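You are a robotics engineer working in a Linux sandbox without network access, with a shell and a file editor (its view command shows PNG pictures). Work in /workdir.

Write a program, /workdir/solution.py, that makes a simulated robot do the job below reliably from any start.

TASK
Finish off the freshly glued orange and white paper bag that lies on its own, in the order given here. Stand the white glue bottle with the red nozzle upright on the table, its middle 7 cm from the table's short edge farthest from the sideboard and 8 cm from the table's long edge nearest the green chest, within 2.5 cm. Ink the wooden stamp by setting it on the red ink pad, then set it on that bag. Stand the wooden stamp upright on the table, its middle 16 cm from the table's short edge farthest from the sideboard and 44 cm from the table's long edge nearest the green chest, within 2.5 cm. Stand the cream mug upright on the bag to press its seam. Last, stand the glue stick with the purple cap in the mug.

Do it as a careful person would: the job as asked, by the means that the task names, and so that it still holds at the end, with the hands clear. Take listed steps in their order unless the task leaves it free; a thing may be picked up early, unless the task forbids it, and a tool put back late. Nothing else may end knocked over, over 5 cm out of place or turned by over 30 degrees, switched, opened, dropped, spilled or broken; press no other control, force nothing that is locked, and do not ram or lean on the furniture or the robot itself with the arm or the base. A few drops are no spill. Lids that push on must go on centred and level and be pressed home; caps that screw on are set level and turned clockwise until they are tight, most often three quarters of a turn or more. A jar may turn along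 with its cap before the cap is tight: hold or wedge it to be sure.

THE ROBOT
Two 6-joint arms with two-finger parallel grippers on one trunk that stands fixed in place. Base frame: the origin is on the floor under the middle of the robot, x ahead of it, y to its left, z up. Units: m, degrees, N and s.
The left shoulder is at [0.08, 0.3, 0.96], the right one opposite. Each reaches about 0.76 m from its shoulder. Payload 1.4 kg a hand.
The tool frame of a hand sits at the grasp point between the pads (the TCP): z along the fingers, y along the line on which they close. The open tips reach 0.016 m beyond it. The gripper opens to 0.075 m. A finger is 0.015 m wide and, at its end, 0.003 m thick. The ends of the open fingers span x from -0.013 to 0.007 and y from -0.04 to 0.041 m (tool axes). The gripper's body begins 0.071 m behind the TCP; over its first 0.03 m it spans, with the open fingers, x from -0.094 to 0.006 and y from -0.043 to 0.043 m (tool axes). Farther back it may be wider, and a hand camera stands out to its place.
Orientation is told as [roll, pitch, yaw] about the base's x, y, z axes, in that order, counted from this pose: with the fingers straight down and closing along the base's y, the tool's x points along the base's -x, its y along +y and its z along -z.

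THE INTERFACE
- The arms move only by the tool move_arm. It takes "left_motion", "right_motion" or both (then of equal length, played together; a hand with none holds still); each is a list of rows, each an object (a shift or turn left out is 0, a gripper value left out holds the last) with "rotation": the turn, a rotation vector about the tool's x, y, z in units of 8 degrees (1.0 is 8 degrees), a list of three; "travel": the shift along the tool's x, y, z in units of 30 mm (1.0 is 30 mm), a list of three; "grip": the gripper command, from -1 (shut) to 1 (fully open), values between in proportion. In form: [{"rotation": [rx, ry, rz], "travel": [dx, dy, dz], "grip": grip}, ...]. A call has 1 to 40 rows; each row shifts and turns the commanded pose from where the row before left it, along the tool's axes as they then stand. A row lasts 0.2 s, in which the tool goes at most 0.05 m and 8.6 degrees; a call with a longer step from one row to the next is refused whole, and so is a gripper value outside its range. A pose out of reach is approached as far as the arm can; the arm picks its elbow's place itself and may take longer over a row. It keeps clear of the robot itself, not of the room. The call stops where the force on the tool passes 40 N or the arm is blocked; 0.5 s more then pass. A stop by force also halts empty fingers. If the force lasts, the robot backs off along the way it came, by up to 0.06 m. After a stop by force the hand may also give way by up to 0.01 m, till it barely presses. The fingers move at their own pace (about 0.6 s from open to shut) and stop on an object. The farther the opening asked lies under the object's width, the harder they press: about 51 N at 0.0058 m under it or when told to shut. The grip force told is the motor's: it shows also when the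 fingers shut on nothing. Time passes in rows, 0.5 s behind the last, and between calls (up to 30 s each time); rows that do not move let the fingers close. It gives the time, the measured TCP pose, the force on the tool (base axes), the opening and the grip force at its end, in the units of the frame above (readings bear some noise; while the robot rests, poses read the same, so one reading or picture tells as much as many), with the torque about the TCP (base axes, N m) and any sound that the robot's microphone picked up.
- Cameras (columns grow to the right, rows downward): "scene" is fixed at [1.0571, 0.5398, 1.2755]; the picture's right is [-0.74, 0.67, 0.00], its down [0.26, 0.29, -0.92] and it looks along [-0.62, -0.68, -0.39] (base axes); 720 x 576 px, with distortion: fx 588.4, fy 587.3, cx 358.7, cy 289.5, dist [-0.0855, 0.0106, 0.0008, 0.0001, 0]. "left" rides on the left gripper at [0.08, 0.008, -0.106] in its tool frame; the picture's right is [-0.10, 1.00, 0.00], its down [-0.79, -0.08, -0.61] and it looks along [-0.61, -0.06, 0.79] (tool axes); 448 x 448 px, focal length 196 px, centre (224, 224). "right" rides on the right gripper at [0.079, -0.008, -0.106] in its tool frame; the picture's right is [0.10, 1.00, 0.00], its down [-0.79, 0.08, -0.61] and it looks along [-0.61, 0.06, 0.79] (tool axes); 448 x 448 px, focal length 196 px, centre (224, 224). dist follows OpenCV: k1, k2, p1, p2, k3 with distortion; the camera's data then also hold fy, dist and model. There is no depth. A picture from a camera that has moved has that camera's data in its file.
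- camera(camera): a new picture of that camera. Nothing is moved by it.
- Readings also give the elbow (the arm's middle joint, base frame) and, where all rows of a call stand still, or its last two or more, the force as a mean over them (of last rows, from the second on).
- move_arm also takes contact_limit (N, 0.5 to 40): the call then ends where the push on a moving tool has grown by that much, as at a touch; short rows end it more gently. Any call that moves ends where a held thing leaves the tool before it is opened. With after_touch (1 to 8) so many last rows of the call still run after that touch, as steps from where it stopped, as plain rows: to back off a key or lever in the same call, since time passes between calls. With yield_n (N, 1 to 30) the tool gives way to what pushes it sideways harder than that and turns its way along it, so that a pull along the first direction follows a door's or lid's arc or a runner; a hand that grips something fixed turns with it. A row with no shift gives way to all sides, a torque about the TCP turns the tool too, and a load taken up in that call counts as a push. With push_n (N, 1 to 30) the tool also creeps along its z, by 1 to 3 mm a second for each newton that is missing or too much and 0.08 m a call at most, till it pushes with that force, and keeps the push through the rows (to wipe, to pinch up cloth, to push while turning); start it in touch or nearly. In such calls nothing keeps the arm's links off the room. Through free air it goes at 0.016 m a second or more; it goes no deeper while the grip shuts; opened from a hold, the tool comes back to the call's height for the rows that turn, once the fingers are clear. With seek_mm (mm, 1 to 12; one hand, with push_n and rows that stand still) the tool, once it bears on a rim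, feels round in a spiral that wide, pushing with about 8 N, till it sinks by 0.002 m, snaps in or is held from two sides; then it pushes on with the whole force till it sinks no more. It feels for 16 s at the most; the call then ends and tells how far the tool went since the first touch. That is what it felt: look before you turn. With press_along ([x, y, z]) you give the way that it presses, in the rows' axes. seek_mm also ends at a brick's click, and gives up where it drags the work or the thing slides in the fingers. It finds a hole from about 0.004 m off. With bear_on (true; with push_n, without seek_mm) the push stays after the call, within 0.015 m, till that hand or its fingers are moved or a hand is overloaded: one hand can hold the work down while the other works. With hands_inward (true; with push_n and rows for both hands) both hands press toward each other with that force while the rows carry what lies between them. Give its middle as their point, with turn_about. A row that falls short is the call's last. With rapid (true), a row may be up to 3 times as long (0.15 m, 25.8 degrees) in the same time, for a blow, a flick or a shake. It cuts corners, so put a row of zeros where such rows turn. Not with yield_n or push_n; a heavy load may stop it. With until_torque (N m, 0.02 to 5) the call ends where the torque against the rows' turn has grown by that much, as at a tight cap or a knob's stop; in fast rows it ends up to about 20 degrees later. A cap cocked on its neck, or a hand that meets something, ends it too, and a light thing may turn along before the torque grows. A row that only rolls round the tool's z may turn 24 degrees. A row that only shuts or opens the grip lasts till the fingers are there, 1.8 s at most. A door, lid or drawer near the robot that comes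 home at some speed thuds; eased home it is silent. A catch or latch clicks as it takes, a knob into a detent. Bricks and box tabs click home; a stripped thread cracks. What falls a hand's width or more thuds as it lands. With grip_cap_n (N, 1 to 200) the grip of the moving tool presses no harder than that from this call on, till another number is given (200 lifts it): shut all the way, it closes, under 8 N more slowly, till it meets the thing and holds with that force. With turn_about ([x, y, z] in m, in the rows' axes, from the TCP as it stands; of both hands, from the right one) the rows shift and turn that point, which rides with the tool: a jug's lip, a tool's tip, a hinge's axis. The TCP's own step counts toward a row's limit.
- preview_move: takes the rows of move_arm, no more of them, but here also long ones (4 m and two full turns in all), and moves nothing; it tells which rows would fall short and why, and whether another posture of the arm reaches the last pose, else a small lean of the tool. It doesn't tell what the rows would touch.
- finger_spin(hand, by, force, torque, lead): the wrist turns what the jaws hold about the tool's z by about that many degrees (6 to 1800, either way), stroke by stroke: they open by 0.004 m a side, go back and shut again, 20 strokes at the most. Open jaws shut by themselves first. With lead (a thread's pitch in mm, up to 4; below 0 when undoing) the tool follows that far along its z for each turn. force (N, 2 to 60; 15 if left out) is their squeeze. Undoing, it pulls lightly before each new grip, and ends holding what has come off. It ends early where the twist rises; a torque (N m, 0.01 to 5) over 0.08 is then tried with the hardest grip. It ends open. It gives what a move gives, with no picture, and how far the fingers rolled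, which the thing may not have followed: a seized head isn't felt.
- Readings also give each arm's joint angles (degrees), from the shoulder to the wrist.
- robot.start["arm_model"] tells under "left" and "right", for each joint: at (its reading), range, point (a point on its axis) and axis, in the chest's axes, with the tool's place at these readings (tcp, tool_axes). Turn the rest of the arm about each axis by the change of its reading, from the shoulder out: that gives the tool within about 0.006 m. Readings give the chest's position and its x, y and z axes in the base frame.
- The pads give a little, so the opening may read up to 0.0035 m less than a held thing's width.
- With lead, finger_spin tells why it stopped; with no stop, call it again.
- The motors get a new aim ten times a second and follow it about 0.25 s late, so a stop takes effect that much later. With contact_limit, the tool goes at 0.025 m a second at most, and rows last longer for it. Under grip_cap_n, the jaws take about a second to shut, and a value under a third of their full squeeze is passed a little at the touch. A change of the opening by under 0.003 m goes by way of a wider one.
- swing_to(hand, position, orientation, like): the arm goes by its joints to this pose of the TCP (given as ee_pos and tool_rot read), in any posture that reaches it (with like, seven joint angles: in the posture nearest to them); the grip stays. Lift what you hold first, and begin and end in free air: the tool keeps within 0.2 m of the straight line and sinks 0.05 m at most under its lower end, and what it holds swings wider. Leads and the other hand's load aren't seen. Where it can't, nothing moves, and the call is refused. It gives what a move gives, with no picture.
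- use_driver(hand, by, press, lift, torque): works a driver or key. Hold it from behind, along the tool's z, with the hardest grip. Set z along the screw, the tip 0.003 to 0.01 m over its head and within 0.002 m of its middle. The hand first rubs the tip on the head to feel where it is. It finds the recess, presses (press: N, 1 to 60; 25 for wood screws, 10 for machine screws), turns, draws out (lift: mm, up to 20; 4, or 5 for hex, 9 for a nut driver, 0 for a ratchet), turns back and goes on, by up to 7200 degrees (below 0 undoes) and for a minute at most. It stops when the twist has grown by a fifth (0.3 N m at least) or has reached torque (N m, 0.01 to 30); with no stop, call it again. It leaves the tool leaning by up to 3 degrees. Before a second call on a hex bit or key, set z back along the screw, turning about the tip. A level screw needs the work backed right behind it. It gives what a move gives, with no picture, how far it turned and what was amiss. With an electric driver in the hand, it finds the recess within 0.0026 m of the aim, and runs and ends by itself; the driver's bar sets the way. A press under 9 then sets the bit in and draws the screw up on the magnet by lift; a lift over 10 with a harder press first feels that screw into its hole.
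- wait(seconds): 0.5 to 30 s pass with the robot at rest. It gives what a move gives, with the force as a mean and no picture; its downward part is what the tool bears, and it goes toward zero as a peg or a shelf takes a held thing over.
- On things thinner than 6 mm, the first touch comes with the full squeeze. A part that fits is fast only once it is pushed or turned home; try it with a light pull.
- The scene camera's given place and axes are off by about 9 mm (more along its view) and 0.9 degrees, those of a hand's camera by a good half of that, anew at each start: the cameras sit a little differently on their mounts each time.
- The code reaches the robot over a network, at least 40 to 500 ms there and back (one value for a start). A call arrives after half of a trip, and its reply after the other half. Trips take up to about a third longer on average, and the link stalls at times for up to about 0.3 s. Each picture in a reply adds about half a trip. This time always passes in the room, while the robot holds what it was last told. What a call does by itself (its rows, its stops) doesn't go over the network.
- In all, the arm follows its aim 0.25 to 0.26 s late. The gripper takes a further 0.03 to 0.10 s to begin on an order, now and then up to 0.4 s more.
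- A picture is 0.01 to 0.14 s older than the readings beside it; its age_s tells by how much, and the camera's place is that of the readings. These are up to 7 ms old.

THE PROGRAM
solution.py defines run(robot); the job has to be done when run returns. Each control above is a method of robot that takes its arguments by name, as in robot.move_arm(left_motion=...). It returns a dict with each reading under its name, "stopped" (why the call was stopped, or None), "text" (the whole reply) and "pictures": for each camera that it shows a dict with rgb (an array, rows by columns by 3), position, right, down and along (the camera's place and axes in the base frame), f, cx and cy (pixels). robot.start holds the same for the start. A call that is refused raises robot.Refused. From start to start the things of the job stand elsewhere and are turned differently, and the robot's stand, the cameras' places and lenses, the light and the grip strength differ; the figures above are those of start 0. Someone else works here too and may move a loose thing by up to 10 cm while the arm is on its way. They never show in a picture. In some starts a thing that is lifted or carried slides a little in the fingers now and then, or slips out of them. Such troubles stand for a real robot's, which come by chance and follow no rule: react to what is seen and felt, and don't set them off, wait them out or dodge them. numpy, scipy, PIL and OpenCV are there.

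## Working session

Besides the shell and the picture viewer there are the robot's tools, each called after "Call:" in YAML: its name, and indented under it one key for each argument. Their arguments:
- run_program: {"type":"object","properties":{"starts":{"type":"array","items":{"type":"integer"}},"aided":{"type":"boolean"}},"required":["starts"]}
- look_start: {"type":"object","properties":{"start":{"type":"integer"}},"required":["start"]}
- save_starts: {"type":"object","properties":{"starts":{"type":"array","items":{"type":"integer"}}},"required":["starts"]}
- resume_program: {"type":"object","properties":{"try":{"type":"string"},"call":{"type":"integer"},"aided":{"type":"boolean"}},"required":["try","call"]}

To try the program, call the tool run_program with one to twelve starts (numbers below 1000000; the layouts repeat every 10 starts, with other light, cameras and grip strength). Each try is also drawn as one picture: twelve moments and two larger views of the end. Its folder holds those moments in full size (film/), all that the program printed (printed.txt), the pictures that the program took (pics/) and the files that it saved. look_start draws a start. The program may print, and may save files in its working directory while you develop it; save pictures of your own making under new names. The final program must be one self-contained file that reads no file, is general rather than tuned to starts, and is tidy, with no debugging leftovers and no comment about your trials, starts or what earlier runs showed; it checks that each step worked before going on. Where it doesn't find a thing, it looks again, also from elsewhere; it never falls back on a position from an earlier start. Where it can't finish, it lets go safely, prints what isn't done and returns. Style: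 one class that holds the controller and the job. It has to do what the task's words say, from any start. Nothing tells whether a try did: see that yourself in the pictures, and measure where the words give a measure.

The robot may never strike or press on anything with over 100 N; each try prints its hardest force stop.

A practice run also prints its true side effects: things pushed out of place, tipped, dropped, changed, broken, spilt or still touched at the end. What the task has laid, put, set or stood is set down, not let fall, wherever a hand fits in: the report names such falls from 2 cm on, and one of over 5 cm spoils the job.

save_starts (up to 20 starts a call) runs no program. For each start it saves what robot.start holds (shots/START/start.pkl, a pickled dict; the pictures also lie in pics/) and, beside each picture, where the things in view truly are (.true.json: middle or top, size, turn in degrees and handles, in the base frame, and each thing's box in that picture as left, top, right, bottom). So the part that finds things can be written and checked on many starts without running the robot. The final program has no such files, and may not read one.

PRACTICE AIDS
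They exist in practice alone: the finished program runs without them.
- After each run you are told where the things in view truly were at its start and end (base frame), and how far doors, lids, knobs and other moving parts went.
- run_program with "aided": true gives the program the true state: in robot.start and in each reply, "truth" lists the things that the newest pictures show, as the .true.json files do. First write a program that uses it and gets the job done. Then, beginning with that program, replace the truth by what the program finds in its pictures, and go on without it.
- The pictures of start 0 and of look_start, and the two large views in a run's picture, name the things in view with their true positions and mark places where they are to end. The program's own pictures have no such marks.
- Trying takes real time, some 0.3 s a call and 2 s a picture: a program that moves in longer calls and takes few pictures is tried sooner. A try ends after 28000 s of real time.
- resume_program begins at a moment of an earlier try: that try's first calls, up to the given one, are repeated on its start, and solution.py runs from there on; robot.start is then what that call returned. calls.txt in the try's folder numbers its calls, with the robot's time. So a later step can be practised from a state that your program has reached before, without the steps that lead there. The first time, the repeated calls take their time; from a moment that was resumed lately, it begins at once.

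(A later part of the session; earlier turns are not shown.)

```bash
cd /workdir; cat dev/p0.py dev/p1.py
```

```text
"""Finishes the glued paper bag: bottle up, stamp inked and used, mug on the bag, stick in the mug.

The arms' readings and the cameras' places are only roughly true, so the robot first calibrates
itself by matching the tablecloth between the hand cameras and the scene camera. Things are found
by fitting their shapes to the pictures. Every step is a planned pick and place that is looked at
before, during and after, and is repeated if it did not hold.

Poses are 4 x 4 matrices in the base frame, lengths are in metres and angles in radians.
"""
import itertools
from types import SimpleNamespace as Record

import cv2
import numpy as np
from scipy.spatial import cKDTree
from scipy.spatial.transform import Rotation

HANDS = ("left", "right")
JOINTS = [0, 1, 3, 4, 5, 6]  # the third of the seven readings belongs to no joint
UP = np.array([0.0, 0.0, 1.0])
FULL_OPENING = 0.075
BEAM = np.array([[-0.05, -0.44, 0.79], [0.168, 0.44, 0.86]])  # the bar that carries the shoulders

TABLE_TOP = 0.75
EDGE_ROUNDING = 0.005  # the cloth curves out of sight this far inside the table's edge
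BOTTLE_PLACE = (0.08, 0.07)  # from the long edge by the chest, from the short edge
STAMP_PLACE = (0.44, 0.16)
MUG_FLOOR = 0.009
CLUTTER_HEIGHT = 0.025  # taken for all else that lies on the cloth
STANDOFF = 0.085  # the open hand comes from and leaves to this far from a grasp
LIFT = 0.035  # a thing is first lifted this far

# The first looks, as (point on the table, camera's place) for the left arm; the right one mirrors them.
SURVEY = [((0.42, 0.27), (0.34, 0.3, 1.08)), ((0.66, 0.24), (0.46, 0.28, 1.06)),
          ((0.68, 0.0), (0.48, 0.13, 1.02)), ((0.42, 0.0), (0.38, 0.1, 1.06))]

# Pictures are matched in a plan view: their projection on this grid in the table's plane.
CELL = 0.002
GRID = np.stack(np.meshgrid(np.arange(0.1, 1.0, CELL), np.arange(-0.75, 0.75, CELL), [TABLE_TOP],
                            indexing="ij"), -1)[:, :, 0].astype(np.float32)

# Expected size of the errors that the calibration estimates.
SCENE_SPREAD = [0.009] * 3 + [0.011] * 3  # the scene camera's shift and turn
ARM_SPREAD = [0.025] * 6 + [0.002, 0.003, 0.012, 0.01] + [0.002] * 3 + [0.006] * 3  # offsets, sag, tool
VIEW_SPREAD = np.array([0.0012] * 3 + [0.005] * 3)  # what the arm's model leaves unexplained


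class BagFinisher:
    """The controller and the job."""

    def __init__(self, robot):
        self.robot = robot
        self.reading = dict(robot.start)
        self.random = np.random.default_rng(0)
        self.arms = {hand: self.build_arm(hand) for hand in HANDS}
        self.things = self.build_things()
        self.error_spread = np.array(SCENE_SPREAD + 2 * ARM_SPREAD)
        self.error = np.zeros(len(self.error_spread))
        self.error_covariance = np.diag(self.error_spread ** 2)
        self.scenes = []  # scene pictures, oldest first
        self.matched = []  # hand pictures that the calibration rests on
        self.reference = None  # the scene pictures' plan view
        self.table = None  # pose of the table's corner
        self.cloth = None  # grid cells seen to be bare cloth
        self.on_cloth = None  # grid cells within the cloth's bounds
        self.clutter = np.zeros((0, 3))  # points on whatever else stands on the table

    # ------------------------------------------------------------------ geometry

    @staticmethod
    def pose(position=(0, 0, 0), turn=(0, 0, 0), axes=None):
        """Poses from positions and either rotation vectors or matrices."""
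        if axes is None:
            turn = np.asarray(turn, float)
            axes = Rotation.from_rotvec(turn.reshape(-1, 3)).as_matrix().reshape(turn.shape + (3,))
        position = np.asarray(position, float)
        pose = np.zeros(np.broadcast_shapes(position.shape[:-1], axes.shape[:-2]) + (4, 4))
        pose[..., :3, :3], pose[..., :3, 3], pose[..., 3, 3] = axes, position, 1
        return pose

    @staticmethod
    def apply(pose, points):
        return np.atleast_2d(points) @ np.swapaxes(pose[..., :3, :3], -1, -2) + pose[..., None, :3, 3]

    @staticmethod
    def shifted(pose, shift):
        pose = pose.copy()
        pose[..., :3, 3] += shift
        return pose

    @staticmethod
    def displaced(pose, change):
        """The pose shifted by change[:3] and turned about its own origin by change[3:]."""
        pose = pose.copy()
        pose[:3, :3] = Rotation.from_rotvec(change[3:]).as_matrix() @ pose[:3, :3]
        pose[:3, 3] += change[:3]
        return pose

    @staticmethod
    def difference(target, pose):
        """The change that displaces pose to target."""
        turn = Rotation.from_matrix(target[:3, :3] @ pose[:3, :3].T).as_rotvec()
        return np.r_[target[:3, 3] - pose[:3, 3], turn]

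    @staticmethod
    def point_motion(points, centre):
        """How points move with a small shift and a small turn about centre (n x 3 x 6)."""
        turning = np.cross(np.eye(3), (points - centre)[:, None]).transpose(0, 2, 1)
        return np.concatenate([np.broadcast_to(np.eye(3), turning.shape), turning], 2)

    @staticmethod
    def blur(image, sigma):
        return cv2.GaussianBlur(image.astype(np.float32), (0, 0), sigma)

    @staticmethod
    def sample(image, pixels):
        """The image at these pixel places (rows x columns x 2), zero outside it."""
        pixels = np.clip(pixels - 0.5, -9, 2000).astype(np.float32)
        return cv2.remap(image, pixels[..., 0], pixels[..., 1], cv2.INTER_LINEAR)

    # ------------------------------------------------------------------ the things' shapes

    @staticmethod
    def lathe(colour, profile, half=(1, 1), squareness=2, sides=24):
        """A convex part: rings at the profile's (height, radius), stretched by half."""
        angle = (np.arange(sides) + 0.5) * 2 * np.pi / sides
        ring = np.c_[np.cos(angle), np.sin(angle)]
        ring = np.sign(ring) * np.abs(ring) ** (2 / squareness) * half
        rings = np.array([np.c_[ring * radius, np.full(sides, z)] for z, radius in profile])
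        return Record(colour=colour, rings=rings, corners=rings.reshape(-1, 3))

    @staticmethod
    def hold(height, width, opening, force, leans, radius=0, first=0, step=15, backs=(0,), cost=0):
        """A place to pinch a thing; first and step give the fingers' azimuths, backs how far they stop short."""
        return Record(height=height, width=width, opening=opening, force=force, leans=leans, radius=radius,
                      first=np.radians(first), step=np.radians(step), backs=backs, cost=cost)

    def build_thing(self, name, parts, sure, key, rests, holds=()):
        """sure is the agreement with pictures that counts as found, key the point that is searched for
        first, and rests are the (turn, height) in which the thing can rest."""
        surface, probes = [], {}
        for part in parts:
            for low, high in zip(part.rings, part.rings[1:]):
                steps = int(np.linalg.norm(high - low, axis=1).max() / 0.003) + 2
                surface.append(np.linspace(low, high, steps).reshape(-1, 3))
            outer = part.rings[np.ptp(part.rings, axis=1).any(1)]
            rings = np.linspace(outer[0], outer[-1], 3)[:, ::outer.shape[1] // 6].reshape(-1, 3)
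            inner = 0.7 * rings + 0.3 * rings.mean(0)
            probes.setdefault(part.colour, []).extend(inner if np.ptp(inner) > 0.09 or part is parts[0] else inner[::3])
        surface = np.concatenate(surface)
        surface = surface[np.unique(np.rint(surface / 0.003), axis=0, return_index=True)[1]]
        foot = np.ptp(parts[0].corners, axis=0) / 2 + (0.013, 0.013, 0)
        surround = [foot * (x, y, 1) for x in np.linspace(-1, 1, 5) for y in np.linspace(-1, 1, 5) if 1 in (abs(x), abs(y))]
        rests = [self.pose((0, 0, height), np.radians(turn)) for turn, height in rests]
        return Record(name=name, parts=parts, surface=surface, tree=cKDTree(surface), surround=np.array(surround),
                      probes={colour: np.array(points) for colour, points in probes.items()}, key=np.array(key),
                      middle=(surface.min(0) + surface.max(0)) / 2, rests=rests, flat=not holds, holds=holds,
                      sure=sure, pose=None, held=False, placed=False)

    def build_things(self):
        """Each thing's origin is in the middle of its foot, with z along its upright axis."""
        lathe, upright = self.lathe, ((0, 0, 0), 0)
        bottle = [
            lathe("white", [(0, 0), (0, 0.86), (0.005, 1), (0.076, 1), (0.083, 0.86), (0.088, 0.55)],
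                  (0.0265, 0.015), 3.2, 36),
            lathe("white", [(0.088, 0.015), (0.103, 0.015), (0.103, 0)]),
            lathe("red", [(0.108, 0.0085), (0.12, 0.0075), (0.133, 0.004), (0.135, 0.002)], sides=12)]
        stamp = [
            lathe("wood", [(0.004, 0), (0.004, 1), (0.018, 1), (0.018, 0)], (0.03, 0.0148), 12, 36),
            lathe("wood", [(0.018, 0.0085), (0.036, 0.007)], sides=12),
            lathe("wood", [(0.036, 0.007), (0.05, 0.0127), (0.058, 0.0155), (0.065, 0.016),
                           (0.072, 0.0125), (0.078, 0.002)])]
        mug = [lathe("cream", [(0, 0), (0, 0.036), (0.005, 0.039), (0.095, 0.039), (0.095, 0.0345),
                               (MUG_FLOOR, 0.0345), (MUG_FLOOR, 0)], sides=64)]
        bow = np.array([(0.039, 0, 0.075), (0.059, 0, 0.075), (0.072, 0, 0.059), (0.069, 0, 0.038),
                        (0.055, 0, 0.024), (0.039, 0, 0.021)])
        for start, end in zip(bow, bow[1:]):
            tube = lathe("cream", [(0, 0.0052), (np.linalg.norm(end - start), 0.0052)], sides=12)
            place = self.pose(start, (0, np.arctan2(*(end - start)[::2]), 0))
            mug.append(Record(colour="cream", rings=self.apply(place, tube.rings),
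                              corners=self.apply(place, tube.corners)))
        stick = [lathe("pale", [(0, 0), (0, 0.0122), (0.057, 0.0122)]),
                 lathe("purple", [(0.057, 0.012), (0.094, 0.012), (0.097, 0.009), (0.097, 0)])]
        pad = [lathe("ink", [(0, 1), (0, 1), (0, 0)], (0.0517, 0.033), 60)]
        bag = [lathe("paper", [(0, 1), (0, 1), (0, 0)], (0.0825, 0.0525), 200)]
        leans = np.arange(-64, 65, 8)
        bottle_holds = [self.hold(height, width, FULL_OPENING, 25, np.arange(-110, 111, 5), first=first, step=180,
                                  backs=(0.002, 0.006, 0.009), cost=8 * abs(height - 0.05))
                        for height in (0.048, 0.062) for first, width in ((90, 0.053), (0, 0.03))]
        things = [
            self.build_thing("glue stick", stick, 0.5, (0, 0, 0.078), [upright, ((90, 0, 0), 0.012)],
                             [self.hold(0.084, 0.024, 0.06, 25, leans, backs=(0.004, 0.009))]),
            self.build_thing("glue bottle", bottle, 0.5, (0, 0, 0.118),
                             [upright, ((90, 0, 0), 0.015), ((0, 90, 0), 0.0265)], bottle_holds),
            self.build_thing("stamp", stamp, 0.55, (0, 0, 0.06), [upright, ((88, 0, 0), 0.0148), ((0, 104, 0), 0.032)],
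                             [self.hold(0.063, 0.032, 0.068, 40, leans, backs=(-0.002, 0.005))]),
            self.build_thing("mug", mug, 0.65, (0, 0, 0.06), [upright, ((90, 0, 0), 0.039)],
                             [self.hold(0.082, 0.006, 0.036, 200, leans, radius=0.0367)]),
            self.build_thing("ink pad", pad, 0.72, (0, 0, 0), [((0, 0, 0), 0.014)]),
            self.build_thing("bag", bag, 0.8, (0, 0, 0), [((0, 0, 0), 0.002)])]
        return {thing.name: thing for thing in things}

    # ------------------------------------------------------------------ the arms' model

    def build_arm(self, hand):
        model = self.reading["arm_model"][hand]
        points, axes = np.array(model["point"])[JOINTS], np.array(model["axis"])[JOINTS]
        angles, sense = np.radians(model["at"])[JOINTS], np.sign(axes[0, 2])
        outward = np.array([np.cos(sense * angles[0]), np.sin(sense * angles[0]), 0])
        forearm = points[3] - points[2]
        wrist = points[4] + axes[4] * ((points[5] - points[4]) @ axes[4])
        tool = self.read_pose(hand)
        first = len(SCENE_SPREAD) + len(ARM_SPREAD) * HANDS.index(hand)
        mount = np.linalg.inv(tool) @ self.camera_pose(self.reading["pictures"][hand])
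        return Record(
            hand=hand, sense=sense, limits=np.radians(model["range"])[JOINTS],
            base=np.r_[points[0, :2], points[1, 2]] + self.reading["chest position"],
            shoulder=(points[1] - points[0]) @ outward, upper=np.linalg.norm(points[2] - points[1]),
            fore=np.linalg.norm(forearm), wrist=np.linalg.norm(wrist - points[3]),
            kink=np.arctan2(forearm @ outward, forearm[2]) - angles[1] - angles[2],
            tcp=np.array(model["tool_axes"]) @ (model["tcp"] - wrist),
            errors=np.arange(first, first + len(ARM_SPREAD)), given_mount=mount, mount=mount,
            command=tool, residual=(np.zeros(3), np.zeros(6)), load=None, hold=None, grasp=None)

    def read_pose(self, hand):
        turn = Rotation.from_euler("xyz", self.reading[hand + "_tool_rot"], degrees=True)
        return self.pose(self.reading[hand + "_ee_pos"], axes=turn.as_matrix() * [-1, 1, -1])

    def opening(self, arm):
        return self.reading[arm.hand + "_grip_width"]

    def chain(self, arm, angles):
        """For joint angles (... x 6): a point on and the direction of each axis, and the tool's pose."""
        swing, roll, spin = (arm.sense * angles[..., i, None] for i in (0, 4, 5))
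        outward = np.concatenate([np.cos(swing), np.sin(swing), 0 * swing], -1)
        across = np.cross(UP, outward)
        slopes = np.cumsum(angles[..., 1:4], -1)

        def along(slope):
            return np.sin(slope)[..., None] * outward + np.cos(slope)[..., None] * UP

        shoulder = arm.base + arm.shoulder * outward
        elbow = shoulder + arm.upper * along(slopes[..., 0])
        bend = elbow + arm.fore * along(slopes[..., 1] + arm.kink)
        wrist = bend + arm.wrist * along(slopes[..., 2])
        hinge = along(slopes[..., 2] + np.pi / 2)
        roll = roll - arm.sense * np.pi / 2
        z = np.cos(roll) * along(slopes[..., 2]) - np.sin(roll) * across
        x = np.cos(spin) * hinge + np.sin(spin) * np.cross(z, hinge)
        axes = np.stack([x, np.cross(z, x), z], -1)
        points = np.stack([arm.base + 0 * wrist, shoulder, elbow, bend, wrist, wrist], -2)
        directions = np.stack([UP + 0 * z, across, across, across, hinge, z], -2)
        return points, directions, self.pose(wrist + axes @ arm.tcp, axes=axes)

    @staticmethod
    def solve(arm, poses):
        """Joint angles for tool poses, and how far they stay from any limit (below 0: out of reach)."""
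        x, z = poses[..., :3, 0], poses[..., :3, 2]
        wrist = poses[..., :3, 3] - poses[..., :3, :3] @ arm.tcp - arm.base
        swing = np.arctan2(wrist[..., 1], wrist[..., 0])
        cos, sin = np.cos(swing), np.sin(swing)
        slope = np.arctan2(z[..., 0] * cos + z[..., 1] * sin, z[..., 2]) % (2 * np.pi)
        roll = np.pi / 2 - arm.sense * np.arcsin(np.clip(z[..., 1] * cos - z[..., 0] * sin, -1, 1))
        hinge = np.stack([np.cos(slope) * cos, np.cos(slope) * sin, -np.sin(slope)], -1)
        spin = arm.sense * np.arctan2((np.cross(hinge, x) * z).sum(-1), (hinge * x).sum(-1))
        out = np.hypot(wrist[..., 0], wrist[..., 1]) - arm.shoulder - arm.wrist * np.sin(slope)
        height = wrist[..., 2] - arm.wrist * np.cos(slope)
        stretch = (out ** 2 + height ** 2 - arm.upper ** 2 - arm.fore ** 2) / (2 * arm.upper * arm.fore)
        fold = np.arccos(np.clip(stretch, -1, 1))
        lean = np.arctan2(out, height) - np.arctan2(arm.fore * np.sin(fold), arm.upper + arm.fore * np.cos(fold))
        elbow = fold - arm.kink
        angles = np.stack([arm.sense * swing, lean, elbow, slope - lean - elbow, roll, spin], -1)
        slack = np.minimum(angles - arm.limits[:, 0], arm.limits[:, 1] - angles).min(-1)
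        return angles, np.minimum(slack, (fold - 0.25) / 2.5)

    def error_effects(self, arm, read):
        """How each of the arm's errors displaces the tool from where it is read (6 x errors)."""
        points, directions, _ = self.chain(arm, self.solve(arm, read)[0])
        twists = np.c_[np.cross(directions, read[:3, 3] - points), directions]
        masses = [(1.4, points[1:3].mean(0)), (1.0, points[2:4].mean(0)), (0.8, points[4]),
                  (0.8, points[4] + 0.07 * directions[5])]
        sag = [twists[joint] * sum(np.cross(place - points[joint], -9.8 * mass * UP) @ directions[joint]
                                   for mass, place in masses[joint - 1:]) for joint in range(1, 5)]
        return np.c_[twists.T, np.array(sag).T, np.kron(np.eye(2), read[:3, :3])]

    def tool_error(self, arm, read):
        """The calibrated error, with what the last picture showed beyond it if that was taken nearby."""
        place, residual = arm.residual
        nearness = np.exp(-(np.linalg.norm(read[:3, 3] - place) / 0.15) ** 2)
        return self.error_effects(arm, read) @ self.error[arm.errors] + nearness * residual

    def tool(self, arm):
        """Where the tool truly is."""
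        read = self.read_pose(arm.hand)
        return self.displaced(read, self.tool_error(arm, read))

    def as_read(self, arm, pose):
        """What the arm reads when its tool truly is at pose."""
        read = pose
        for _ in range(2):
            read = self.displaced(pose, -self.tool_error(arm, read))
        return read

    @staticmethod
    def gripper_parts(opening):
        """The gripper as convex parts in the tool frame; only the fingers' outlines are exact."""
        def finger(side, colour, *sections):
            corners = [(x, side * (opening / 2 + y), z) for z, back, thick, back_thick in sections
                       for x, y in ((0.003, 0), (0.003, thick), (back, 0), (back, back_thick))]
            return Record(colour=colour, corners=np.array(corners))

        def block(*spans):
            return Record(colour=None, corners=np.array(list(itertools.product(*spans))))

        tip, waist, root = (0.016, -0.002, 0.0028, 0.0025), (-0.04, -0.041, 0.022, 0.008), (-0.062, -0.09, 0.029, 0.02)
        return ([finger(side, "steel", tip, waist) for side in (-1, 1)]
                + [finger(side, None, waist, root) for side in (-1, 1)]
                + [block((0.003, -0.09), (-0.052, 0.052), (-0.056, -0.09)),
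                   block((-0.012, -0.07), (-0.03, 0.03), (-0.09, -0.15))])

    @staticmethod
    def hand_spheres(opening):
        """Spheres (x, y, z, radius) in the tool frame that fill the fingers, body and camera."""
        spheres = []
        for z in (0.014, 0.009, 0.004, -0.002, -0.009, -0.017, -0.026, -0.037, -0.05):
            radius = np.interp(-z, (-0.016, 0.05), (0.0015, 0.013))
            back = np.interp(-z, (-0.016, 0, 0.037, 0.05), (-0.006, -0.014, -0.045, -0.08))
            count = int((0.005 - back - 2 * radius) / max(1.4 * radius, 0.004)) + 2
            for x, side in itertools.product(np.linspace(back + radius, 0.005 - radius, count), (-1, 1)):
                spheres.append((x, side * (opening / 2 + radius), z, radius))
        spheres += [(x, y, -0.074, 0.026) for x in np.linspace(-0.078, -0.012, 4)
                    for y in np.linspace(-0.04, 0.04, 5)]
        spheres += [(-0.044, 0, z, 0.04) for z in (-0.1, -0.125, -0.15, -0.175)]
        spheres += [(x, 0, -0.108, 0.016) for x in (0, 0.02, 0.04, 0.06)]
        return np.array(spheres + [(0.085, 0, -0.109, 0.027), (-0.08, 0, -0.1, 0.032)])

    def arm_spheres(self, arm, poses, opening):
        """Centres (poses x spheres x 3) and radii of spheres that fill the hand and the forearm."""
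        hand = self.hand_spheres(opening)
        points, directions, _ = self.chain(arm, self.solve(arm, poses)[0])
        links = np.linspace(points[:, 3], points[:, 2], 6, axis=1)
        motor = points[:, 4:5] - 0.06 * directions[:, 4:5]
        centres = np.concatenate([self.apply(poses, hand[:, :3]), links, motor], 1)
        return centres, np.r_[hand[:, 3], np.full(7, 0.05)]
```

View /workdir/runs/006_start7/film.png

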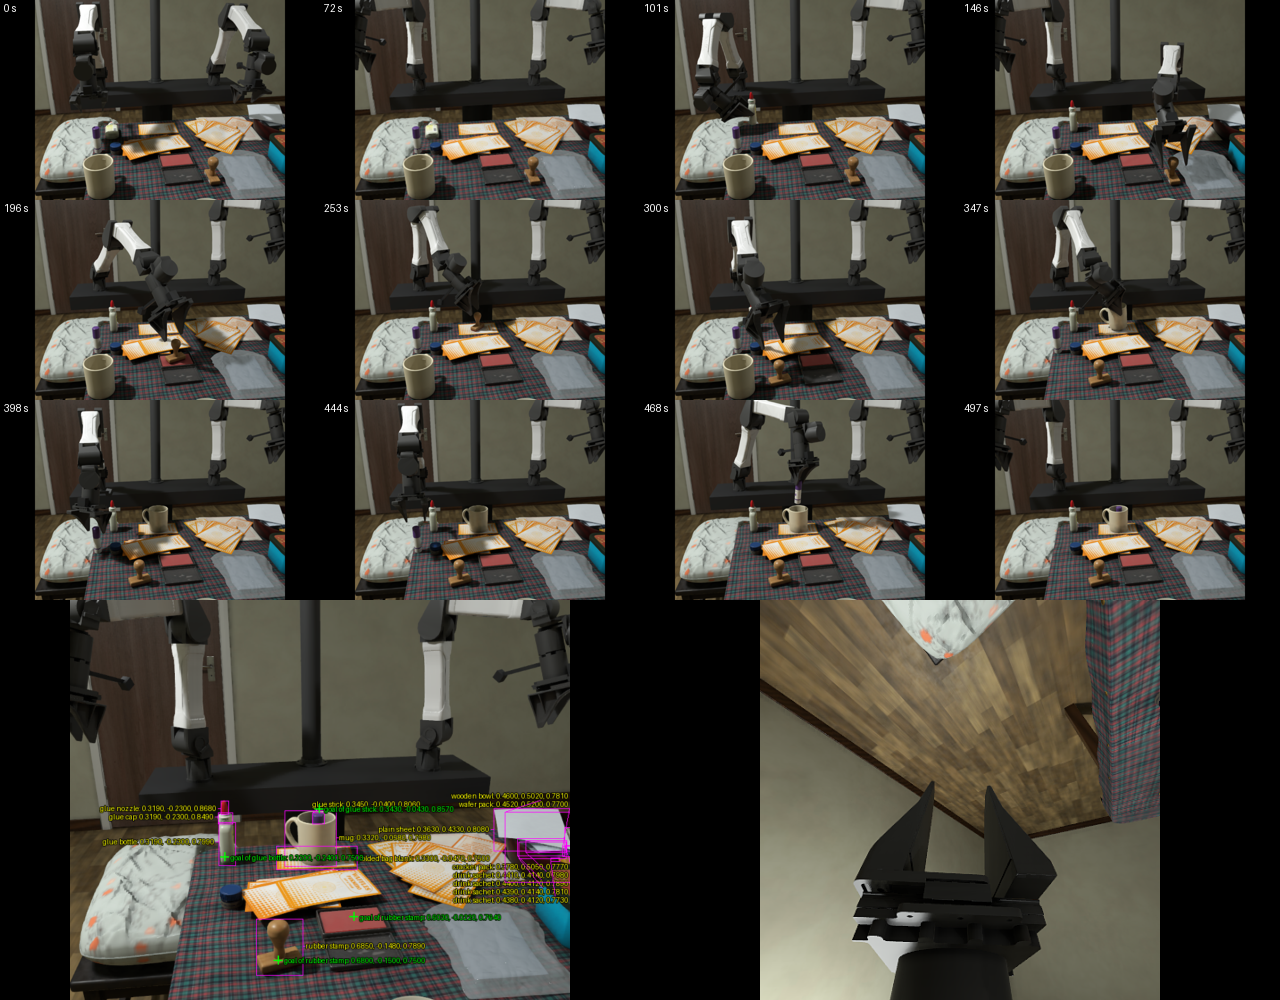

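```bash
cd /workdir; cat dev/p2.py
```

```text
    # ------------------------------------------------------------------ pictures

    def camera_pose(self, picture):
        left, _, right = np.linalg.svd(np.array([picture[key] for key in ("right", "down", "along")]).T)
        return self.pose(picture["position"], axes=left @ right)

    def make_view(self, name, picture):
        """A picture with its lens, the pose at which it was read and the pixels free of the robot."""
        arm = self.arms.get(name)
        view = Record(arm=arm, rgb=np.asarray(picture["rgb"]), read=self.camera_pose(picture), colours={},
                      focal=np.array([picture["f"], picture.get("fy", picture["f"])]),
                      centre=np.array([picture["cx"], picture["cy"]]),
                      distortion=np.array(picture.get("dist", np.zeros(5))), change=self.error[:6].copy())
        if arm:
            view.read = view.read @ np.linalg.inv(arm.given_mount)
            view.effects = self.error_effects(arm, view.read)
            view.change, view.opening = view.effects @ self.error[arm.errors], self.opening(arm)
        self.place_view(view)
        robot = np.zeros(view.rgb.shape[:2], np.uint8)
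        for other in self.arms.values():
            if other is arm:
                robot |= cv2.dilate(self.silhouette(view, self.gripper_parts(view.opening), view.origin),
                                    np.ones((7, 7) if self.matched else (21, 21)))
                continue
            centres, radii = self.arm_spheres(other, self.tool(other)[None], self.opening(other))
            for pixel, depth, radius in zip(*self.project(view, centres[0]), radii):
                if depth > 0.06:
                    cv2.circle(robot, np.int32(pixel).tolist(), int(view.focal[0] * (radius + 0.006) / depth), 1, -1)
        view.free = (1 - robot).astype(np.float32)
        for thing in self.things.values():
            if thing.pose is not None and not thing.flat:
                robot |= cv2.dilate(self.silhouette(view, thing.parts, thing.pose), np.ones((7, 7)))
        view.bare = 1 - robot
        return view

    def place_view(self, view):
        view.origin = self.displaced(view.read, view.change)
        view.pose = view.origin @ view.arm.mount if view.arm else view.origin

    def take_view(self, name):
        """A new picture; once the robot is calibrated, it refines the calibration too."""
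        view = self.make_view(name, self.robot.camera(camera=name)["pictures"][name])
        if not view.arm:
            self.scenes = self.scenes[:2] + [view]
        elif self.matched:
            for old in self.matched:
                old.colours = {}
            self.locate_view(view)
        return view

    @staticmethod
    def distort(view, flat):
        k1, k2, p1, p2, k3 = view.distortion
        x, y = flat[..., 0], flat[..., 1]
        r = np.minimum(x * x + y * y, 2)
        gain = 1 + r * (k1 + r * (k2 + r * k3))
        return np.stack([x * gain + 2 * p1 * x * y + p2 * (r + 2 * x * x),
                         y * gain + 2 * p2 * x * y + p1 * (r + 2 * y * y)], -1)

    def project(self, view, points):
        """Pixels and depths of points; points behind the camera land far outside the picture."""
        local = (points - view.pose[:3, 3].astype(points.dtype)) @ view.pose[:3, :3].astype(points.dtype)
        depth = local[..., 2]
        flat = np.where(depth[..., None] > 0.005, local[..., :2] / np.maximum(depth, 0.005)[..., None], 20)
        return (self.distort(view, flat) if view.distortion.any() else flat) * view.focal + view.centre, depth

    def on_table(self, view, pixels):
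        """Where the rays through pixels meet the table's plane."""
        flat = seen = (pixels - view.centre) / view.focal
        for _ in range(4 * view.distortion.any()):
            flat = flat + seen - self.distort(view, flat)
        rays = np.c_[flat, np.ones(len(flat))] @ view.pose[:3, :3].T
        return view.pose[:3, 3] + rays * (TABLE_TOP - view.pose[2, 3]) / rays[:, 2:]

    def plane_motion(self, view, points):
        """How points seen on the table's plane move as the view is displaced (n x 2 x 6)."""
        rays = points - view.pose[:3, 3]
        onto_plane = np.eye(3) - rays[:, :, None] * UP / rays[:, 2, None, None]
        return (onto_plane @ self.point_motion(points, view.origin[:3, 3]))[:, :2]

    def silhouette(self, view, parts, pose):
        mask = np.zeros(view.rgb.shape[:2], np.uint8)
        for part in parts:
            pixels, depth = self.project(view, self.apply(pose, part.corners))
            if (depth > 0.005).sum() > 2:
                corners = np.int32(np.clip(pixels[depth > 0.005] - 0.5, -2000, 2000) * 8)
                cv2.fillConvexPoly(mask, cv2.convexHull(corners), 1, shift=3)
        return mask

    # ------------------------------------------------------------------ calibration

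    def plan_view(self, view):
        """The picture laid on the table's plane: where cloth and other things are, and the check pattern."""
        pixels, depth = self.project(view, GRID)
        image = self.sample(self.blur(view.rgb, 0.6), pixels)
        footprint = depth ** 2 / (view.focal[0] * (view.pose[2, 3] - TABLE_TOP))
        seen = cv2.erode(np.uint8((self.sample(np.float32(view.bare), pixels) > 0.99) & (footprint < 0.009)), np.ones((3, 3))) > 0
        light = image.sum(-1) + 12
        redness, warmth = (image[..., 0] - image[..., 1]) / light, (image[..., 1] - image[..., 2]) / light
        plain = seen & (np.abs(warmth + 0.01) < 0.05) & (light < 480) & (np.abs(redness - 0.03) < 0.25)
        checked = (self.blur(plain & (redness < -0.025), 6) > 0.05) & (self.blur(plain & (redness > 0.05), 6) > 0.05)
        cloth = cv2.morphologyEx(np.uint8(plain & checked), cv2.MORPH_CLOSE, np.ones((3, 3))).astype(np.float32)
        other = seen & ~plain & (light > 90) & (cloth == 0)
        inner = cv2.erode(cloth, np.ones((3, 3)))

        def mean(values, sigma):
            return self.blur(values * inner, sigma) / (self.blur(inner, sigma) + 1e-4)

        pattern = []
        for values, sigma, weight in ((redness, 7, 1.0), (np.log(light), 3, 0.6)):
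            detail = mean(values, 1) - mean(values, sigma)
            pattern.append(weight * inner * np.clip(detail / np.sqrt(mean(detail ** 2, 7) + 2e-5), -2, 2))
        return Record(seen=seen, cloth=cloth, inner=inner, layout=cloth - other, pattern=np.stack(pattern, -1))

    def update_reference(self):
        plans = [self.plan_view(view) for view in self.scenes]
        count = sum(plan.inner for plan in plans)
        self.reference = Record(pattern=sum(plan.pattern for plan in plans) / np.maximum(count, 1)[..., None],
                                inner=np.minimum(count, 1), change=self.error[:6].copy(),
                                layout=np.clip(sum(plan.layout for plan in plans), -1, 1))

    def correlate(self, plan, reach, with_layout=False):
        """For patches of a plan view: how well each fits the reference at shifts of up to reach cells.

        The check repeats; the layout of cloth and other things tells which repeat is the right one.
        """
        half, reference = 10, self.reference
        size, span = (2 * half + 1,) * 2, half + reach
        cover = cv2.blur(plan.inner * cv2.blur(reference.inner, (reach, reach)), size)
        known = cv2.blur(np.abs(plan.layout * reference.layout), size)
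        own_energy, energy = (plan.pattern ** 2).sum(-1), (reference.pattern ** 2).sum(-1)
        points, fits = [], []
        for i, j in itertools.product(*(range(span, length - span, 12) for length in cover.shape)):
            if cover[i, j] < 0.35 and not (with_layout and known[i, j] > 0.5):
                continue
            patch = np.s_[i - half:i + half + 1, j - half:j + half + 1]
            window = np.s_[i - span:i + span + 1, j - span:j + span + 1]

            def slide(fixed, moving):
                return cv2.matchTemplate(fixed[window], moving[patch], cv2.TM_CCORR)

            fit = slide(reference.pattern, plan.pattern) / np.sqrt(
                (slide(energy, plan.inner) + 25) * (slide(reference.inner, own_energy) + 25))
            fits.append(fit + 0.7 * slide(reference.layout, plan.layout) / np.prod(size) if with_layout else fit)
            weight = plan.inner[patch] * reference.inner[patch] + 1e-3
            points.append((GRID[patch] * weight[..., None]).sum((0, 1), float) / weight.sum(dtype=float))
        return np.reshape(points, (-1, 3)), np.reshape(fits, (-1, 2 * reach + 1, 2 * reach + 1))

    def search_view(self, view):
        """Tries the displacements that the calibration still leaves open and takes the one that fits best."""
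        effects = np.zeros((6, len(self.error)))
        effects[:, view.arm.errors] = view.effects
        scene = self.scenes[0]
        ahead = self.on_table(view, view.centre * np.array([[0.5, 0.2], [1.5, 0.2], [1, 0.6]]))
        effects -= np.linalg.lstsq(self.plane_motion(view, ahead).reshape(6, 6),
                                   self.plane_motion(scene, ahead).reshape(6, 6), rcond=1e-2)[0] @ np.eye(6, len(self.error))
        root = np.linalg.cholesky(effects @ self.error_covariance @ effects.T + np.diag((1.5 * VIEW_SPREAD) ** 2))
        spread = np.linalg.norm(self.plane_motion(view, ahead) @ root, axis=2).mean()
        reach = int(np.clip(3 * spread / CELL, 7, 32))
        points, fits = self.correlate(self.plan_view(view), reach, with_layout=True)
        if len(points) < 8:
            return 0
        motion = self.plane_motion(view, points) @ root / CELL
        patches = np.arange(len(points))[:, None]

        def score(tries):
            cells = np.clip(np.rint(motion @ tries.T).astype(int) + reach, 0, 2 * reach)
            return fits[patches, cells[:, 0], cells[:, 1]].sum(0) - 0.2 * (tries ** 2).sum(1)

        tries = self.random.normal(size=(30 * reach ** 2, 6))
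        tries = tries[np.argsort(-score(tries))[:3 * reach]]
        step = np.linalg.cholesky(np.linalg.inv(np.einsum("kai,kaj->ij", motion, motion) / len(points) / 6 + 2 * np.eye(6)))
        for size in np.geomspace(0.8, 0.1, 10):
            near = tries[:, None] + size * self.random.normal(size=(len(tries), 40, 6)) @ step.T
            near[:, 0] = tries
            scores = score(near.reshape(-1, 6)).reshape(len(tries), -1)
            tries, scores = near[np.arange(len(tries)), scores.argmax(1)], scores.max(1)
        best = tries[scores.argmax()]
        rivals = np.linalg.norm(motion @ (tries - best).T, axis=1).mean(0) > 6
        view.change = view.change + root @ best
        self.place_view(view)
        return scores.max() - scores[rivals].max(initial=0)

    def match_view(self, view):
        """Pairs the view's pixels with the scene camera's where both show the same bit of cloth."""
        reach, own, theirs = 4, [], []
        for point, fit in zip(*self.correlate(self.plan_view(view), reach)):
            i, j = np.unravel_index(fit.argmax(), fit.shape)
            if fit[i, j] > 0.55 and 0 < min(i, j) and max(i, j) < 2 * reach:
                before, after = fit[[i - 1, i], [j, j - 1]], fit[[i + 1, i], [j, j + 1]]
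                peak = (i, j) + (after - before) / (4 * fit[i, j] - 2 * after - 2 * before + 1e-9)
                own.append(point)
                theirs.append(point + CELL * np.r_[peak - reach, 0])
        if len(own) < 8:
            return False
        scene = Record(**{**vars(self.scenes[0]), "change": self.reference.change})
        self.place_view(scene)
        view.pairs = self.project(view, np.array(own))[0], self.project(scene, np.array(theirs))[0]
        return True

    def adjust(self):
        """Fits the scene camera's, the arms' and each picture's errors to all pixel pairs."""
        count = len(self.error)
        for _ in range(5):
            normal, pull, views = np.diag(self.error_spread ** -2.0), -self.error / self.error_spread ** 2, []
            for view in self.matched:
                own, theirs = self.on_table(view, view.pairs[0]), self.on_table(self.scenes[0], view.pairs[1])
                rows = np.zeros((2 * len(own) + 6, 6 + count))
                rows[:-6, :6] = self.plane_motion(view, own).reshape(-1, 6)
                rows[:-6, 6:12] = -self.plane_motion(self.scenes[0], theirs).reshape(-1, 6)
                rows[-6:, :6], rows[-6:, 6 + view.arm.errors] = np.eye(6), -view.effects
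                gaps, residual = (theirs - own)[:, :2], view.change - view.effects @ self.error[view.arm.errors]
                trust = 1 / (1 + (gaps ** 2).sum(1) / (0.002 ** 2 + np.median((gaps ** 2).sum(1))))
                weights = np.r_[np.repeat(trust, 2) / 0.0015 ** 2, VIEW_SPREAD ** -2.0]
                block, side = rows.T @ (rows * weights[:, None]), rows.T @ (weights * np.r_[gaps.ravel(), -residual])
                inverse = np.linalg.inv(block[:6, :6])
                normal += block[6:, 6:] - block[6:, :6] @ inverse @ block[:6, 6:]
                pull += side[6:] - block[6:, :6] @ inverse @ side[:6]
                views.append((view, inverse @ side[:6], inverse @ block[:6, 6:]))
            self.error_covariance = np.linalg.inv(normal)
            step = self.error_covariance @ pull
            self.error += step
            for view, alone, coupling in views:
                view.change = view.change + alone - coupling @ step
            for view in self.scenes:
                view.change = self.error[:6].copy()
            for view in self.matched + self.scenes:
                self.place_view(view)
        if np.abs(self.error[:6] - self.reference.change).max() > 0.0005:
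            self.update_reference()

    def locate_view(self, view):
        """Adds a hand picture to the calibration, if its cloth can be matched beyond doubt."""
        arm = view.arm
        view.change = view.effects @ self.error[arm.errors]
        self.place_view(view)
        expected = view.change
        if self.search_view(view) > 1.5 and self.match_view(view):
            self.matched.append(view)
            self.adjust()
            arm.residual = view.read[:3, 3], view.change - view.effects @ self.error[arm.errors]
            return True
        view.change = expected
        self.place_view(view)
        return False

    def calibrate_mount(self, arm, views):
        """Finds how the camera sits on the hand from the open fingers' outlines."""
        fingers = Record(name="fingers", parts=self.gripper_parts(views[0].opening), middle=np.zeros(3))
        camera = self.pose(axes=arm.given_mount[:3, :3])
        fixed = [Record(**{**vars(view), "pose": camera, "free": np.ones_like(view.free)}) for view in views]
        pose, _ = self.fit(fingers, self.pose(-arm.given_mount[:3, 3]), fixed, [0.005] * 3 + [0.006] * 3,
                           reach=0.014, centre=np.zeros(3))
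        arm.mount = np.linalg.inv(pose) @ camera

    def calibrate(self, views):
        """Calibrates on the given hand pictures, beginning with the one that matches most clearly."""
        for arm in self.arms.values():
            self.calibrate_mount(arm, [view for view in views if view.arm is arm])
        self.update_reference()
        clarity = []
        for view in views:
            self.place_view(view)
            clarity.append(self.search_view(view))
        waiting = [views[i] for i in np.argsort(clarity)[::-1]]
        for _ in range(2):
            waiting = [view for view in waiting if not self.locate_view(view)]
        for view in self.matched:
            self.match_view(view)
        self.adjust()
        for view in waiting:
            view.change = view.effects @ self.error[view.arm.errors]
            self.place_view(view)
```

```bash
cd /workdir; cat dev/p3.py
```

```text
    # ------------------------------------------------------------------ finding things

    def colour(self, view, name):
        """How much each pixel looks like the named material (0 to 1); "shades" is for finding edges."""
        if not view.colours:
            level = np.log(self.blur(view.rgb, 0.6) + 6)
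            red, yellow = level[..., 0] - level[..., 1], level[..., 1] - level[..., 2]
            view.colours["shades"] = np.stack([level.max(-1), 2 * red, 2 * yellow], -1)
        if name not in view.colours:
            light, red, yellow = np.moveaxis(view.colours["shades"] / (1, 2, 2), -1, 0)

            def band(values, low, high, soft=0.06):
                return np.clip(np.minimum(values - low, high - values) / soft + 0.5, 0, 1)

            def white():
                pale = np.maximum(band(yellow, 0.09, 0.7) * band(light, 3.6, 9, 0.3), band(light, 4.95, 9, 0.25))
                return band(red, -0.1, 0.17) * band(yellow, -0.08, 0.7) * pale

            view.colours[name] = {
                "white": white,
                "pale": lambda: band(red, -0.12, 0.16) * band(yellow, -0.17, 0.5) * band(light, 3.6, 9, 0.6),
                "cream": lambda: band(red, -0.03, 0.19) * band(yellow, 0.085, 0.46) * band(light, 3.5, 9, 0.3),
                "wood": lambda: band(red, 0.2, 0.55) * band(yellow, 0.27, 0.75),
                "purple": lambda: band(red, 0.08, 0.65) * band(yellow, -1, -0.2, 0.1),
                "red": lambda: band(red, 0.65, 9, 0.2) * band(yellow, -0.25, 0.4),
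                "ink": lambda: band(red, 0.4, 1.1, 0.1) * band(yellow, -0.1, 0.22),
                "paper": lambda: np.maximum(white(), band(red, 0.05, 0.75) * band(yellow, 0.2, 9)),
                "steel": lambda: band(red, -0.08, 0.3) * band(yellow, -0.08, 0.36) * band(light, 0, 4.7, 0.6),
            }[name]().astype(np.float32)
        return view.colours[name]

    def unhidden(self, view, thing, pose):
        """The view's free pixels, less those where other known things stand in front of this one."""
        free, eye = view.free, view.pose[:3, 3]
        if thing.name in self.things:
            distance = np.linalg.norm(self.apply(pose, thing.middle)[0] - eye)
            for other in self.things.values():
                if other is thing or other.pose is None or other.flat:
                    continue
                inside = other.name == "mug" and np.linalg.norm(pose[:3, 3] - other.pose[:3, 3]) < 0.035
                holding = thing.name == "mug" and np.linalg.norm(pose[:3, 3] - other.pose[:3, 3]) < 0.035
                nearer = np.linalg.norm(self.apply(other.pose, other.middle)[0] - eye) < distance
                if thing.flat or inside or (nearer and not holding):
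                    cover = cv2.dilate(self.silhouette(view, other.parts, other.pose), np.ones((3, 3)))
                    if inside and not thing.flat:
                        cover &= 1 - self.silhouette(view, [Record(corners=other.parts[0].rings[4])], other.pose)
                    free = free * (1 - cover)
        return free

    def outline(self, view, thing, pose, free):
        """Points on the thing's visible outline: in space, in the picture, outward normals and colours."""
        mask, found = self.silhouette(view, thing.parts, pose).astype(np.float32), []
        for part in thing.parts:
            corners = self.apply(pose, part.corners)
            pixels, depth = self.project(view, corners)
            if part.colour is None or depth.min() < 0.01:
                continue
            hull = cv2.convexHull(pixels.astype(np.float32), returnPoints=False)[:, 0]
            sides = pixels[np.roll(hull, -1)] - pixels[hull]
            lengths = np.linalg.norm(sides, axis=1) + 1e-9
            marks = np.arange(0.5, lengths.sum(), max(2.5, lengths.sum() / 150))
            side = np.searchsorted(np.cumsum(lengths), marks)
            share = ((np.cumsum(lengths)[side] - marks) / lengths[side])[:, None]
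            points = share * corners[hull[side]] + (1 - share) * corners[np.roll(hull, -1)[side]]
            normals = sides[side, ::-1] * (1, -1) / lengths[side, None]
            pixels = self.project(view, points)[0]
            if len(points):
                beside = pixels[:, None] + normals[:, None] * np.array([[2.0], [-2.0]])
                keep = (self.sample(mask, beside)[:, 0] < 0.5) & (self.sample(free, beside).min(1) > 0.9)
                if keep.any():
                    found.append((points[keep], pixels[keep], normals[keep], part.colour))
        return found

    def edge_profiles(self, view, pixels, normals, colour, reach):
        """At half-pixel steps along each normal: how much the picture looks like the rim of that material."""
        steps = np.arange(-reach - 4, reach + 4.1, 0.5)
        places = pixels[:, None] + normals[:, None] * steps[:, None]
        inside = self.sample(np.ones_like(view.free), places) > 0.99
        along = normals[:, None, ::-1] * (1, -1)
        shades = sum(self.sample(self.colour(view, "shades"), places + k * along) for k in (-1, 0, 1)) / 3
        member = cv2.blur(self.sample(self.colour(view, colour), places), (5, 1))
        change = np.linalg.norm(shades[:, 9:-7] - shades[:, 7:-9], axis=-1) * inside[:, 11:-5] * inside[:, 5:-11]
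        return steps[8:-8], change / (change + 0.15) * (0.1 + member[:, 3:-13]) * (1 - 0.5 * member[:, 13:-3]), change

    def fit(self, thing, pose, views, spread, reach=0.008, centre=None):
        """Moves the thing's outline onto the edges in the views; spread tells how far it may have to go."""
        start, spread = pose, np.array(spread)
        frees = [self.unhidden(view, thing, pose) for view in views]
        for distance in np.geomspace(reach, 0.0015, 6):
            rows, gaps, weights = [], [], []
            for view, free in zip(views, frees):
                for points, pixels, normals, colour in self.outline(view, thing, pose, free):
                    depth = self.project(view, points)[1]
                    span = int(np.clip(distance * view.focal[0] / np.median(depth), 2, 24))
                    steps, profiles, change = self.edge_profiles(view, pixels, normals, colour, span)
                    best = np.clip((profiles * np.exp(-0.5 * (steps / span) ** 2)).argmax(1), 2, len(steps) - 3)
                    around = best[:, None] + np.arange(-2, 3)
                    sharp = np.take_along_axis(change, around, 1) ** 3 + 1e-12
                    gaps.append((steps[around] * sharp).sum(1) / sharp.sum(1))
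                    slope = np.stack([((self.project(view, points + 1e-4 * axis)[0] - pixels) * normals).sum(1)
                                      for axis in np.eye(3)], 1) / 1e-4
                    rows.append((slope[:, None] @ self.point_motion(points, pose[:3, 3] if centre is None else centre))[:, 0])
                    weights.append((profiles[np.arange(len(best)), best] ** 2, np.full(len(best), 0.6 + 0.2 * span)))
            if not rows:
                return start, None
            rows, gaps = np.concatenate(rows), np.concatenate(gaps)
            weights, tolerance = np.concatenate(weights, 1)
            moved, step = self.difference(pose, start), np.zeros(6)
            for widening in (3, 2, 1, 1, 1):
                trust = weights / (1 + ((gaps - rows @ step) / (widening * tolerance)) ** 2) ** 2 / tolerance ** 2
                step = np.linalg.solve(rows.T @ (rows * trust[:, None]) + np.diag(spread ** -2.0),
                                       rows.T @ (trust * gaps) - moved / spread ** 2)
            pose = self.displaced(pose, step)
        return pose, self.agreement(thing, pose, views, frees)

    def agreement(self, thing, pose, views, frees):
        """How well the thing at this pose agrees with the views (0 to 1); None if too little of it shows."""
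        rims, matches = [], {}
        for view, free in zip(views, frees):
            edges = [self.edge_profiles(view, pixels, normals, colour, 1)[1].max(1)
                     for _, pixels, normals, colour in self.outline(view, thing, pose, free)]
            if sum(map(len, edges)) < 12:
                continue
            edges = np.concatenate(edges)
            rims.append((np.clip(edges / 0.35, 0, 1).mean(), np.sqrt(len(edges))))
            whole = self.silhouette(view, thing.parts, pose)
            for colour in {part.colour for part in thing.parts} - {None}:
                own = [part for part in thing.parts if part.colour == colour]
                rest = [part for part in thing.parts if part.colour != colour]
                area = (whole - self.silhouette(view, rest, pose) if own[0] is thing.parts[0]
                        else self.silhouette(view, own, pose)) * free
                if area.sum() > 8:
                    match = (area * self.colour(view, colour)).sum() / area.sum()
                    matches.setdefault(colour, []).append((match, np.sqrt(area.sum())))
        if not matches:
            return None

        def mean(pairs):
            return np.average([value for value, _ in pairs], weights=[weight for _, weight in pairs])

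        return mean(rims) * np.prod([mean(pairs) for pairs in matches.values()]) ** (1 / len(matches))

    def colour_votes(self, views, colour, points):
        """For points (n x m x 3): the share of the views in which each has that colour."""
        votes, seen = 0, 0.3
        for view in views:
            pixels = self.project(view, points.astype(np.float32))[0]
            free = self.sample(view.free, pixels)
            votes, seen = votes + free * self.sample(self.colour(view, colour), pixels), seen + free
        return votes / seen

    def colour_score(self, thing, poses, views):
        """How well the thing's colours agree with the views in each pose, and stop at its sides."""
        score = np.prod([self.colour_votes(views, colour, self.apply(poses, points)).mean(1)
                         for colour, points in thing.probes.items()], 0) ** (1 / len(thing.probes))
        around = self.colour_votes(views, thing.parts[0].colour, self.apply(poses, thing.surround)).mean(1)
        return score * (1 - (1 if thing.flat else 0.5) * around)

    def candidates(self, thing, views, near=None):
        """The resting poses in which the thing's colours agree best with the views."""
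        places = GRID[::3, ::3].astype(float)
        allowed = self.on_cloth[::3, ::3].copy()
        if near is not None:
            allowed &= np.linalg.norm(places[..., :2] - near[:2], axis=-1) < 0.2
        girth = np.ptp(thing.parts[-1].corners if len(thing.probes) > 1 else thing.surface, axis=0)[:2].min()
        beside = max(0.005, girth / 7) * np.array(list(itertools.product(range(-2, 3), range(-2, 3), [0])))

        def best_tries(rest, spots, turns, count):
            turned = self.pose(turn=turns[:, None] * UP) @ rest
            turned = self.shifted(turned, -self.apply(turned, thing.key)[:, 0] * (1, 1, 0))
            tries = (self.pose(spots.reshape(-1, 1, 3)) @ turned).reshape(-1, 4, 4)
            scores, middles = self.colour_score(thing, tries, views), self.apply(tries, thing.middle)[:, 0]
            for _ in range(count):
                best = scores.argmax()
                yield scores[best], tries[best], spots.reshape(-1, 3)[best // len(turns)], turns[best % len(turns)]
                scores[np.linalg.norm(middles - middles[best], axis=1) < max(0.02, girth / 2)] = 0

        found, turns = [], np.radians(np.arange(0, 180 if thing.flat else 360, 12))
        for rest in thing.rests:
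            votes = self.colour_votes(views, thing.parts[-1].colour, places + self.apply(rest, thing.key)[0, 2] * UP)
            votes = self.blur(votes, girth / (12 * CELL)) - 0.7 * self.blur(votes, girth / (3 * CELL))
            peaks = allowed & (votes == cv2.dilate(votes, np.ones((5, 5)))) & (votes > 0.02)
            if peaks.any():
                spots = places[peaks][np.argsort(-votes[peaks])[:14], None] + beside
                for _, _, spot, turn in best_tries(rest, spots, turns, 4):
                    found += best_tries(rest, spot + 0.4 * beside, turn + np.radians([-8, -4, 0, 4, 8]), 1)
        found.sort(key=lambda entry: -entry[0])
        return [pose for score, pose, _, _ in found[:5] if score > 0.6 * found[0][0]]

    def fit_resting(self, thing, pose, views, reach=0.008):
        """Fits a thing that rests on the table or on something flat; one that lies may also lie askew."""
        return self.fit(thing, pose, views, [0.01, 0.01, 0.0007, 0.003, 0.003, 0.3] if pose[2, 2] > 0.99
                        else [0.01, 0.01, 0.002, 0.03, 0.03, 0.2], reach)

    def find_handle(self, mug, pose, views):
        """The mug turned so that its handle lies on the most edges."""
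        handle = Record(parts=[Record(colour=None, corners=mug.parts[0].corners)] + mug.parts[1:])
        frees = [self.unhidden(view, mug, pose) for view in views]

        def evidence(turned):
            return sum((np.clip(self.edge_profiles(view, pixels, normals, colour, 2)[1].max(1), 0, 0.5) - 0.22).sum()
                       for view, free in zip(views, frees)
                       for _, pixels, normals, colour in self.outline(view, handle, turned, free))

        return max(pose @ self.pose(turn=np.radians(np.arange(0, 360, 9))[:, None] * UP), key=evidence)

    def search(self, thing, views, near=None):
        """The pose that agrees best with the views, and how well."""
        fits = [self.fit_resting(thing, pose, views) for pose in self.candidates(thing, views, near)]
        pose, quality = max(fits, key=lambda fit: fit[1] or 0, default=(None, 0))
        if quality and thing.name == "mug":
            pose, quality = self.fit_resting(thing, self.find_handle(thing, pose, views), views, 0.004)
        return pose, quality or 0

    # ------------------------------------------------------------------ the table

    def map_cloth(self, views):
        """Notes where bare cloth was seen, and the region that it spans."""
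        self.cloth = np.max([self.plan_view(view).inner for view in views], 0) > 0
        solid = cv2.morphologyEx(np.uint8(self.cloth), cv2.MORPH_OPEN, np.ones((9, 9)))
        if not solid.any():
            raise RuntimeError("I do not see the table")
        bounds = cv2.fillConvexPoly(solid, cv2.convexHull(cv2.findNonZero(solid)), 1)
        self.on_cloth = cv2.dilate(bounds, np.ones((21, 21))) > 0

    def find_table(self, views, work):
        """The table's corner by the work: x along the short edge, y along the long edge by the chest.

        The cloth hangs down, so an edge is only taken from cameras that look at it from above the table.
        """
        plans = [self.plan_view(view) for view in views]
        cells = [(GRID[plan.layout > 0][::3, :2], GRID[plan.seen & (plan.layout <= 0)][::3, :2]) for plan in plans]

        def edge(direction):
            inward = np.array([np.cos(direction), np.sin(direction)])
            bins = work[:2] @ inward + np.arange(-0.5, 0, 0.001)
            cloth, bare = np.zeros((2, len(bins) - 1))
            for view, (inside, outside) in zip(views, cells):
                visible = bins[1:] < view.pose[:2, 3] @ inward - 0.005
                for total, points in ((cloth, inside), (bare, outside)):
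                    close = np.linalg.norm(points - work[:2], axis=1) < 0.5
                    total += visible * np.histogram(points[close] @ inward, bins)[0]
            window = np.ones(8)
            within = np.convolve(cloth, window)[7:]
            beyond = np.convolve(cloth, window)[:-7]
            score = np.minimum(within - 2 * beyond, np.convolve(bare, window)[:-7]) - 0.3 * (np.cumsum(cloth) - beyond)
            return score.max(), bins[score.argmax()], inward

        def corner(direction):
            return np.sqrt(max(edge(direction)[0], 0) * max(edge(direction + np.pi / 2)[0], 0))

        direction = max(np.radians(np.arange(-135, 135, 3)), key=corner)
        for step in (0.5, 0.1):
            direction = max(direction + np.radians(np.arange(-5, 6) * step), key=corner)
        edges = edge(direction), edge(direction + np.pi / 2)
        place = sum((offset - EDGE_ROUNDING) * inward for _, offset, inward in edges)
        return self.pose(np.r_[place, TABLE_TOP], direction * UP)

    def map_clutter(self):
        """Takes whatever covers the cloth, apart from the job's things, to be a low obstacle."""
        covered = self.on_cloth & (self.apply(np.linalg.inv(self.table), GRID)[..., :2] > 0.02).all(-1) & ~self.cloth
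        for thing in self.things.values():
            cells = (self.apply(thing.pose, thing.surface) - GRID[0, 0])[:, 1::-1] / CELL
            footprint = cv2.fillConvexPoly(np.zeros(covered.shape, np.uint8), cv2.convexHull(np.int32(cells)), 1)
            covered &= cv2.dilate(footprint, np.ones((11, 11))) == 0
        covered = cv2.morphologyEx(np.uint8(covered), cv2.MORPH_OPEN, np.ones((9, 9)))
        inner = cv2.erode(covered, np.ones((7, 7)))[::3, ::3] > 0
        self.clutter = np.concatenate([GRID[::3, ::3][inner] + height * UP for height in (0.008, CLUTTER_HEIGHT)])
```

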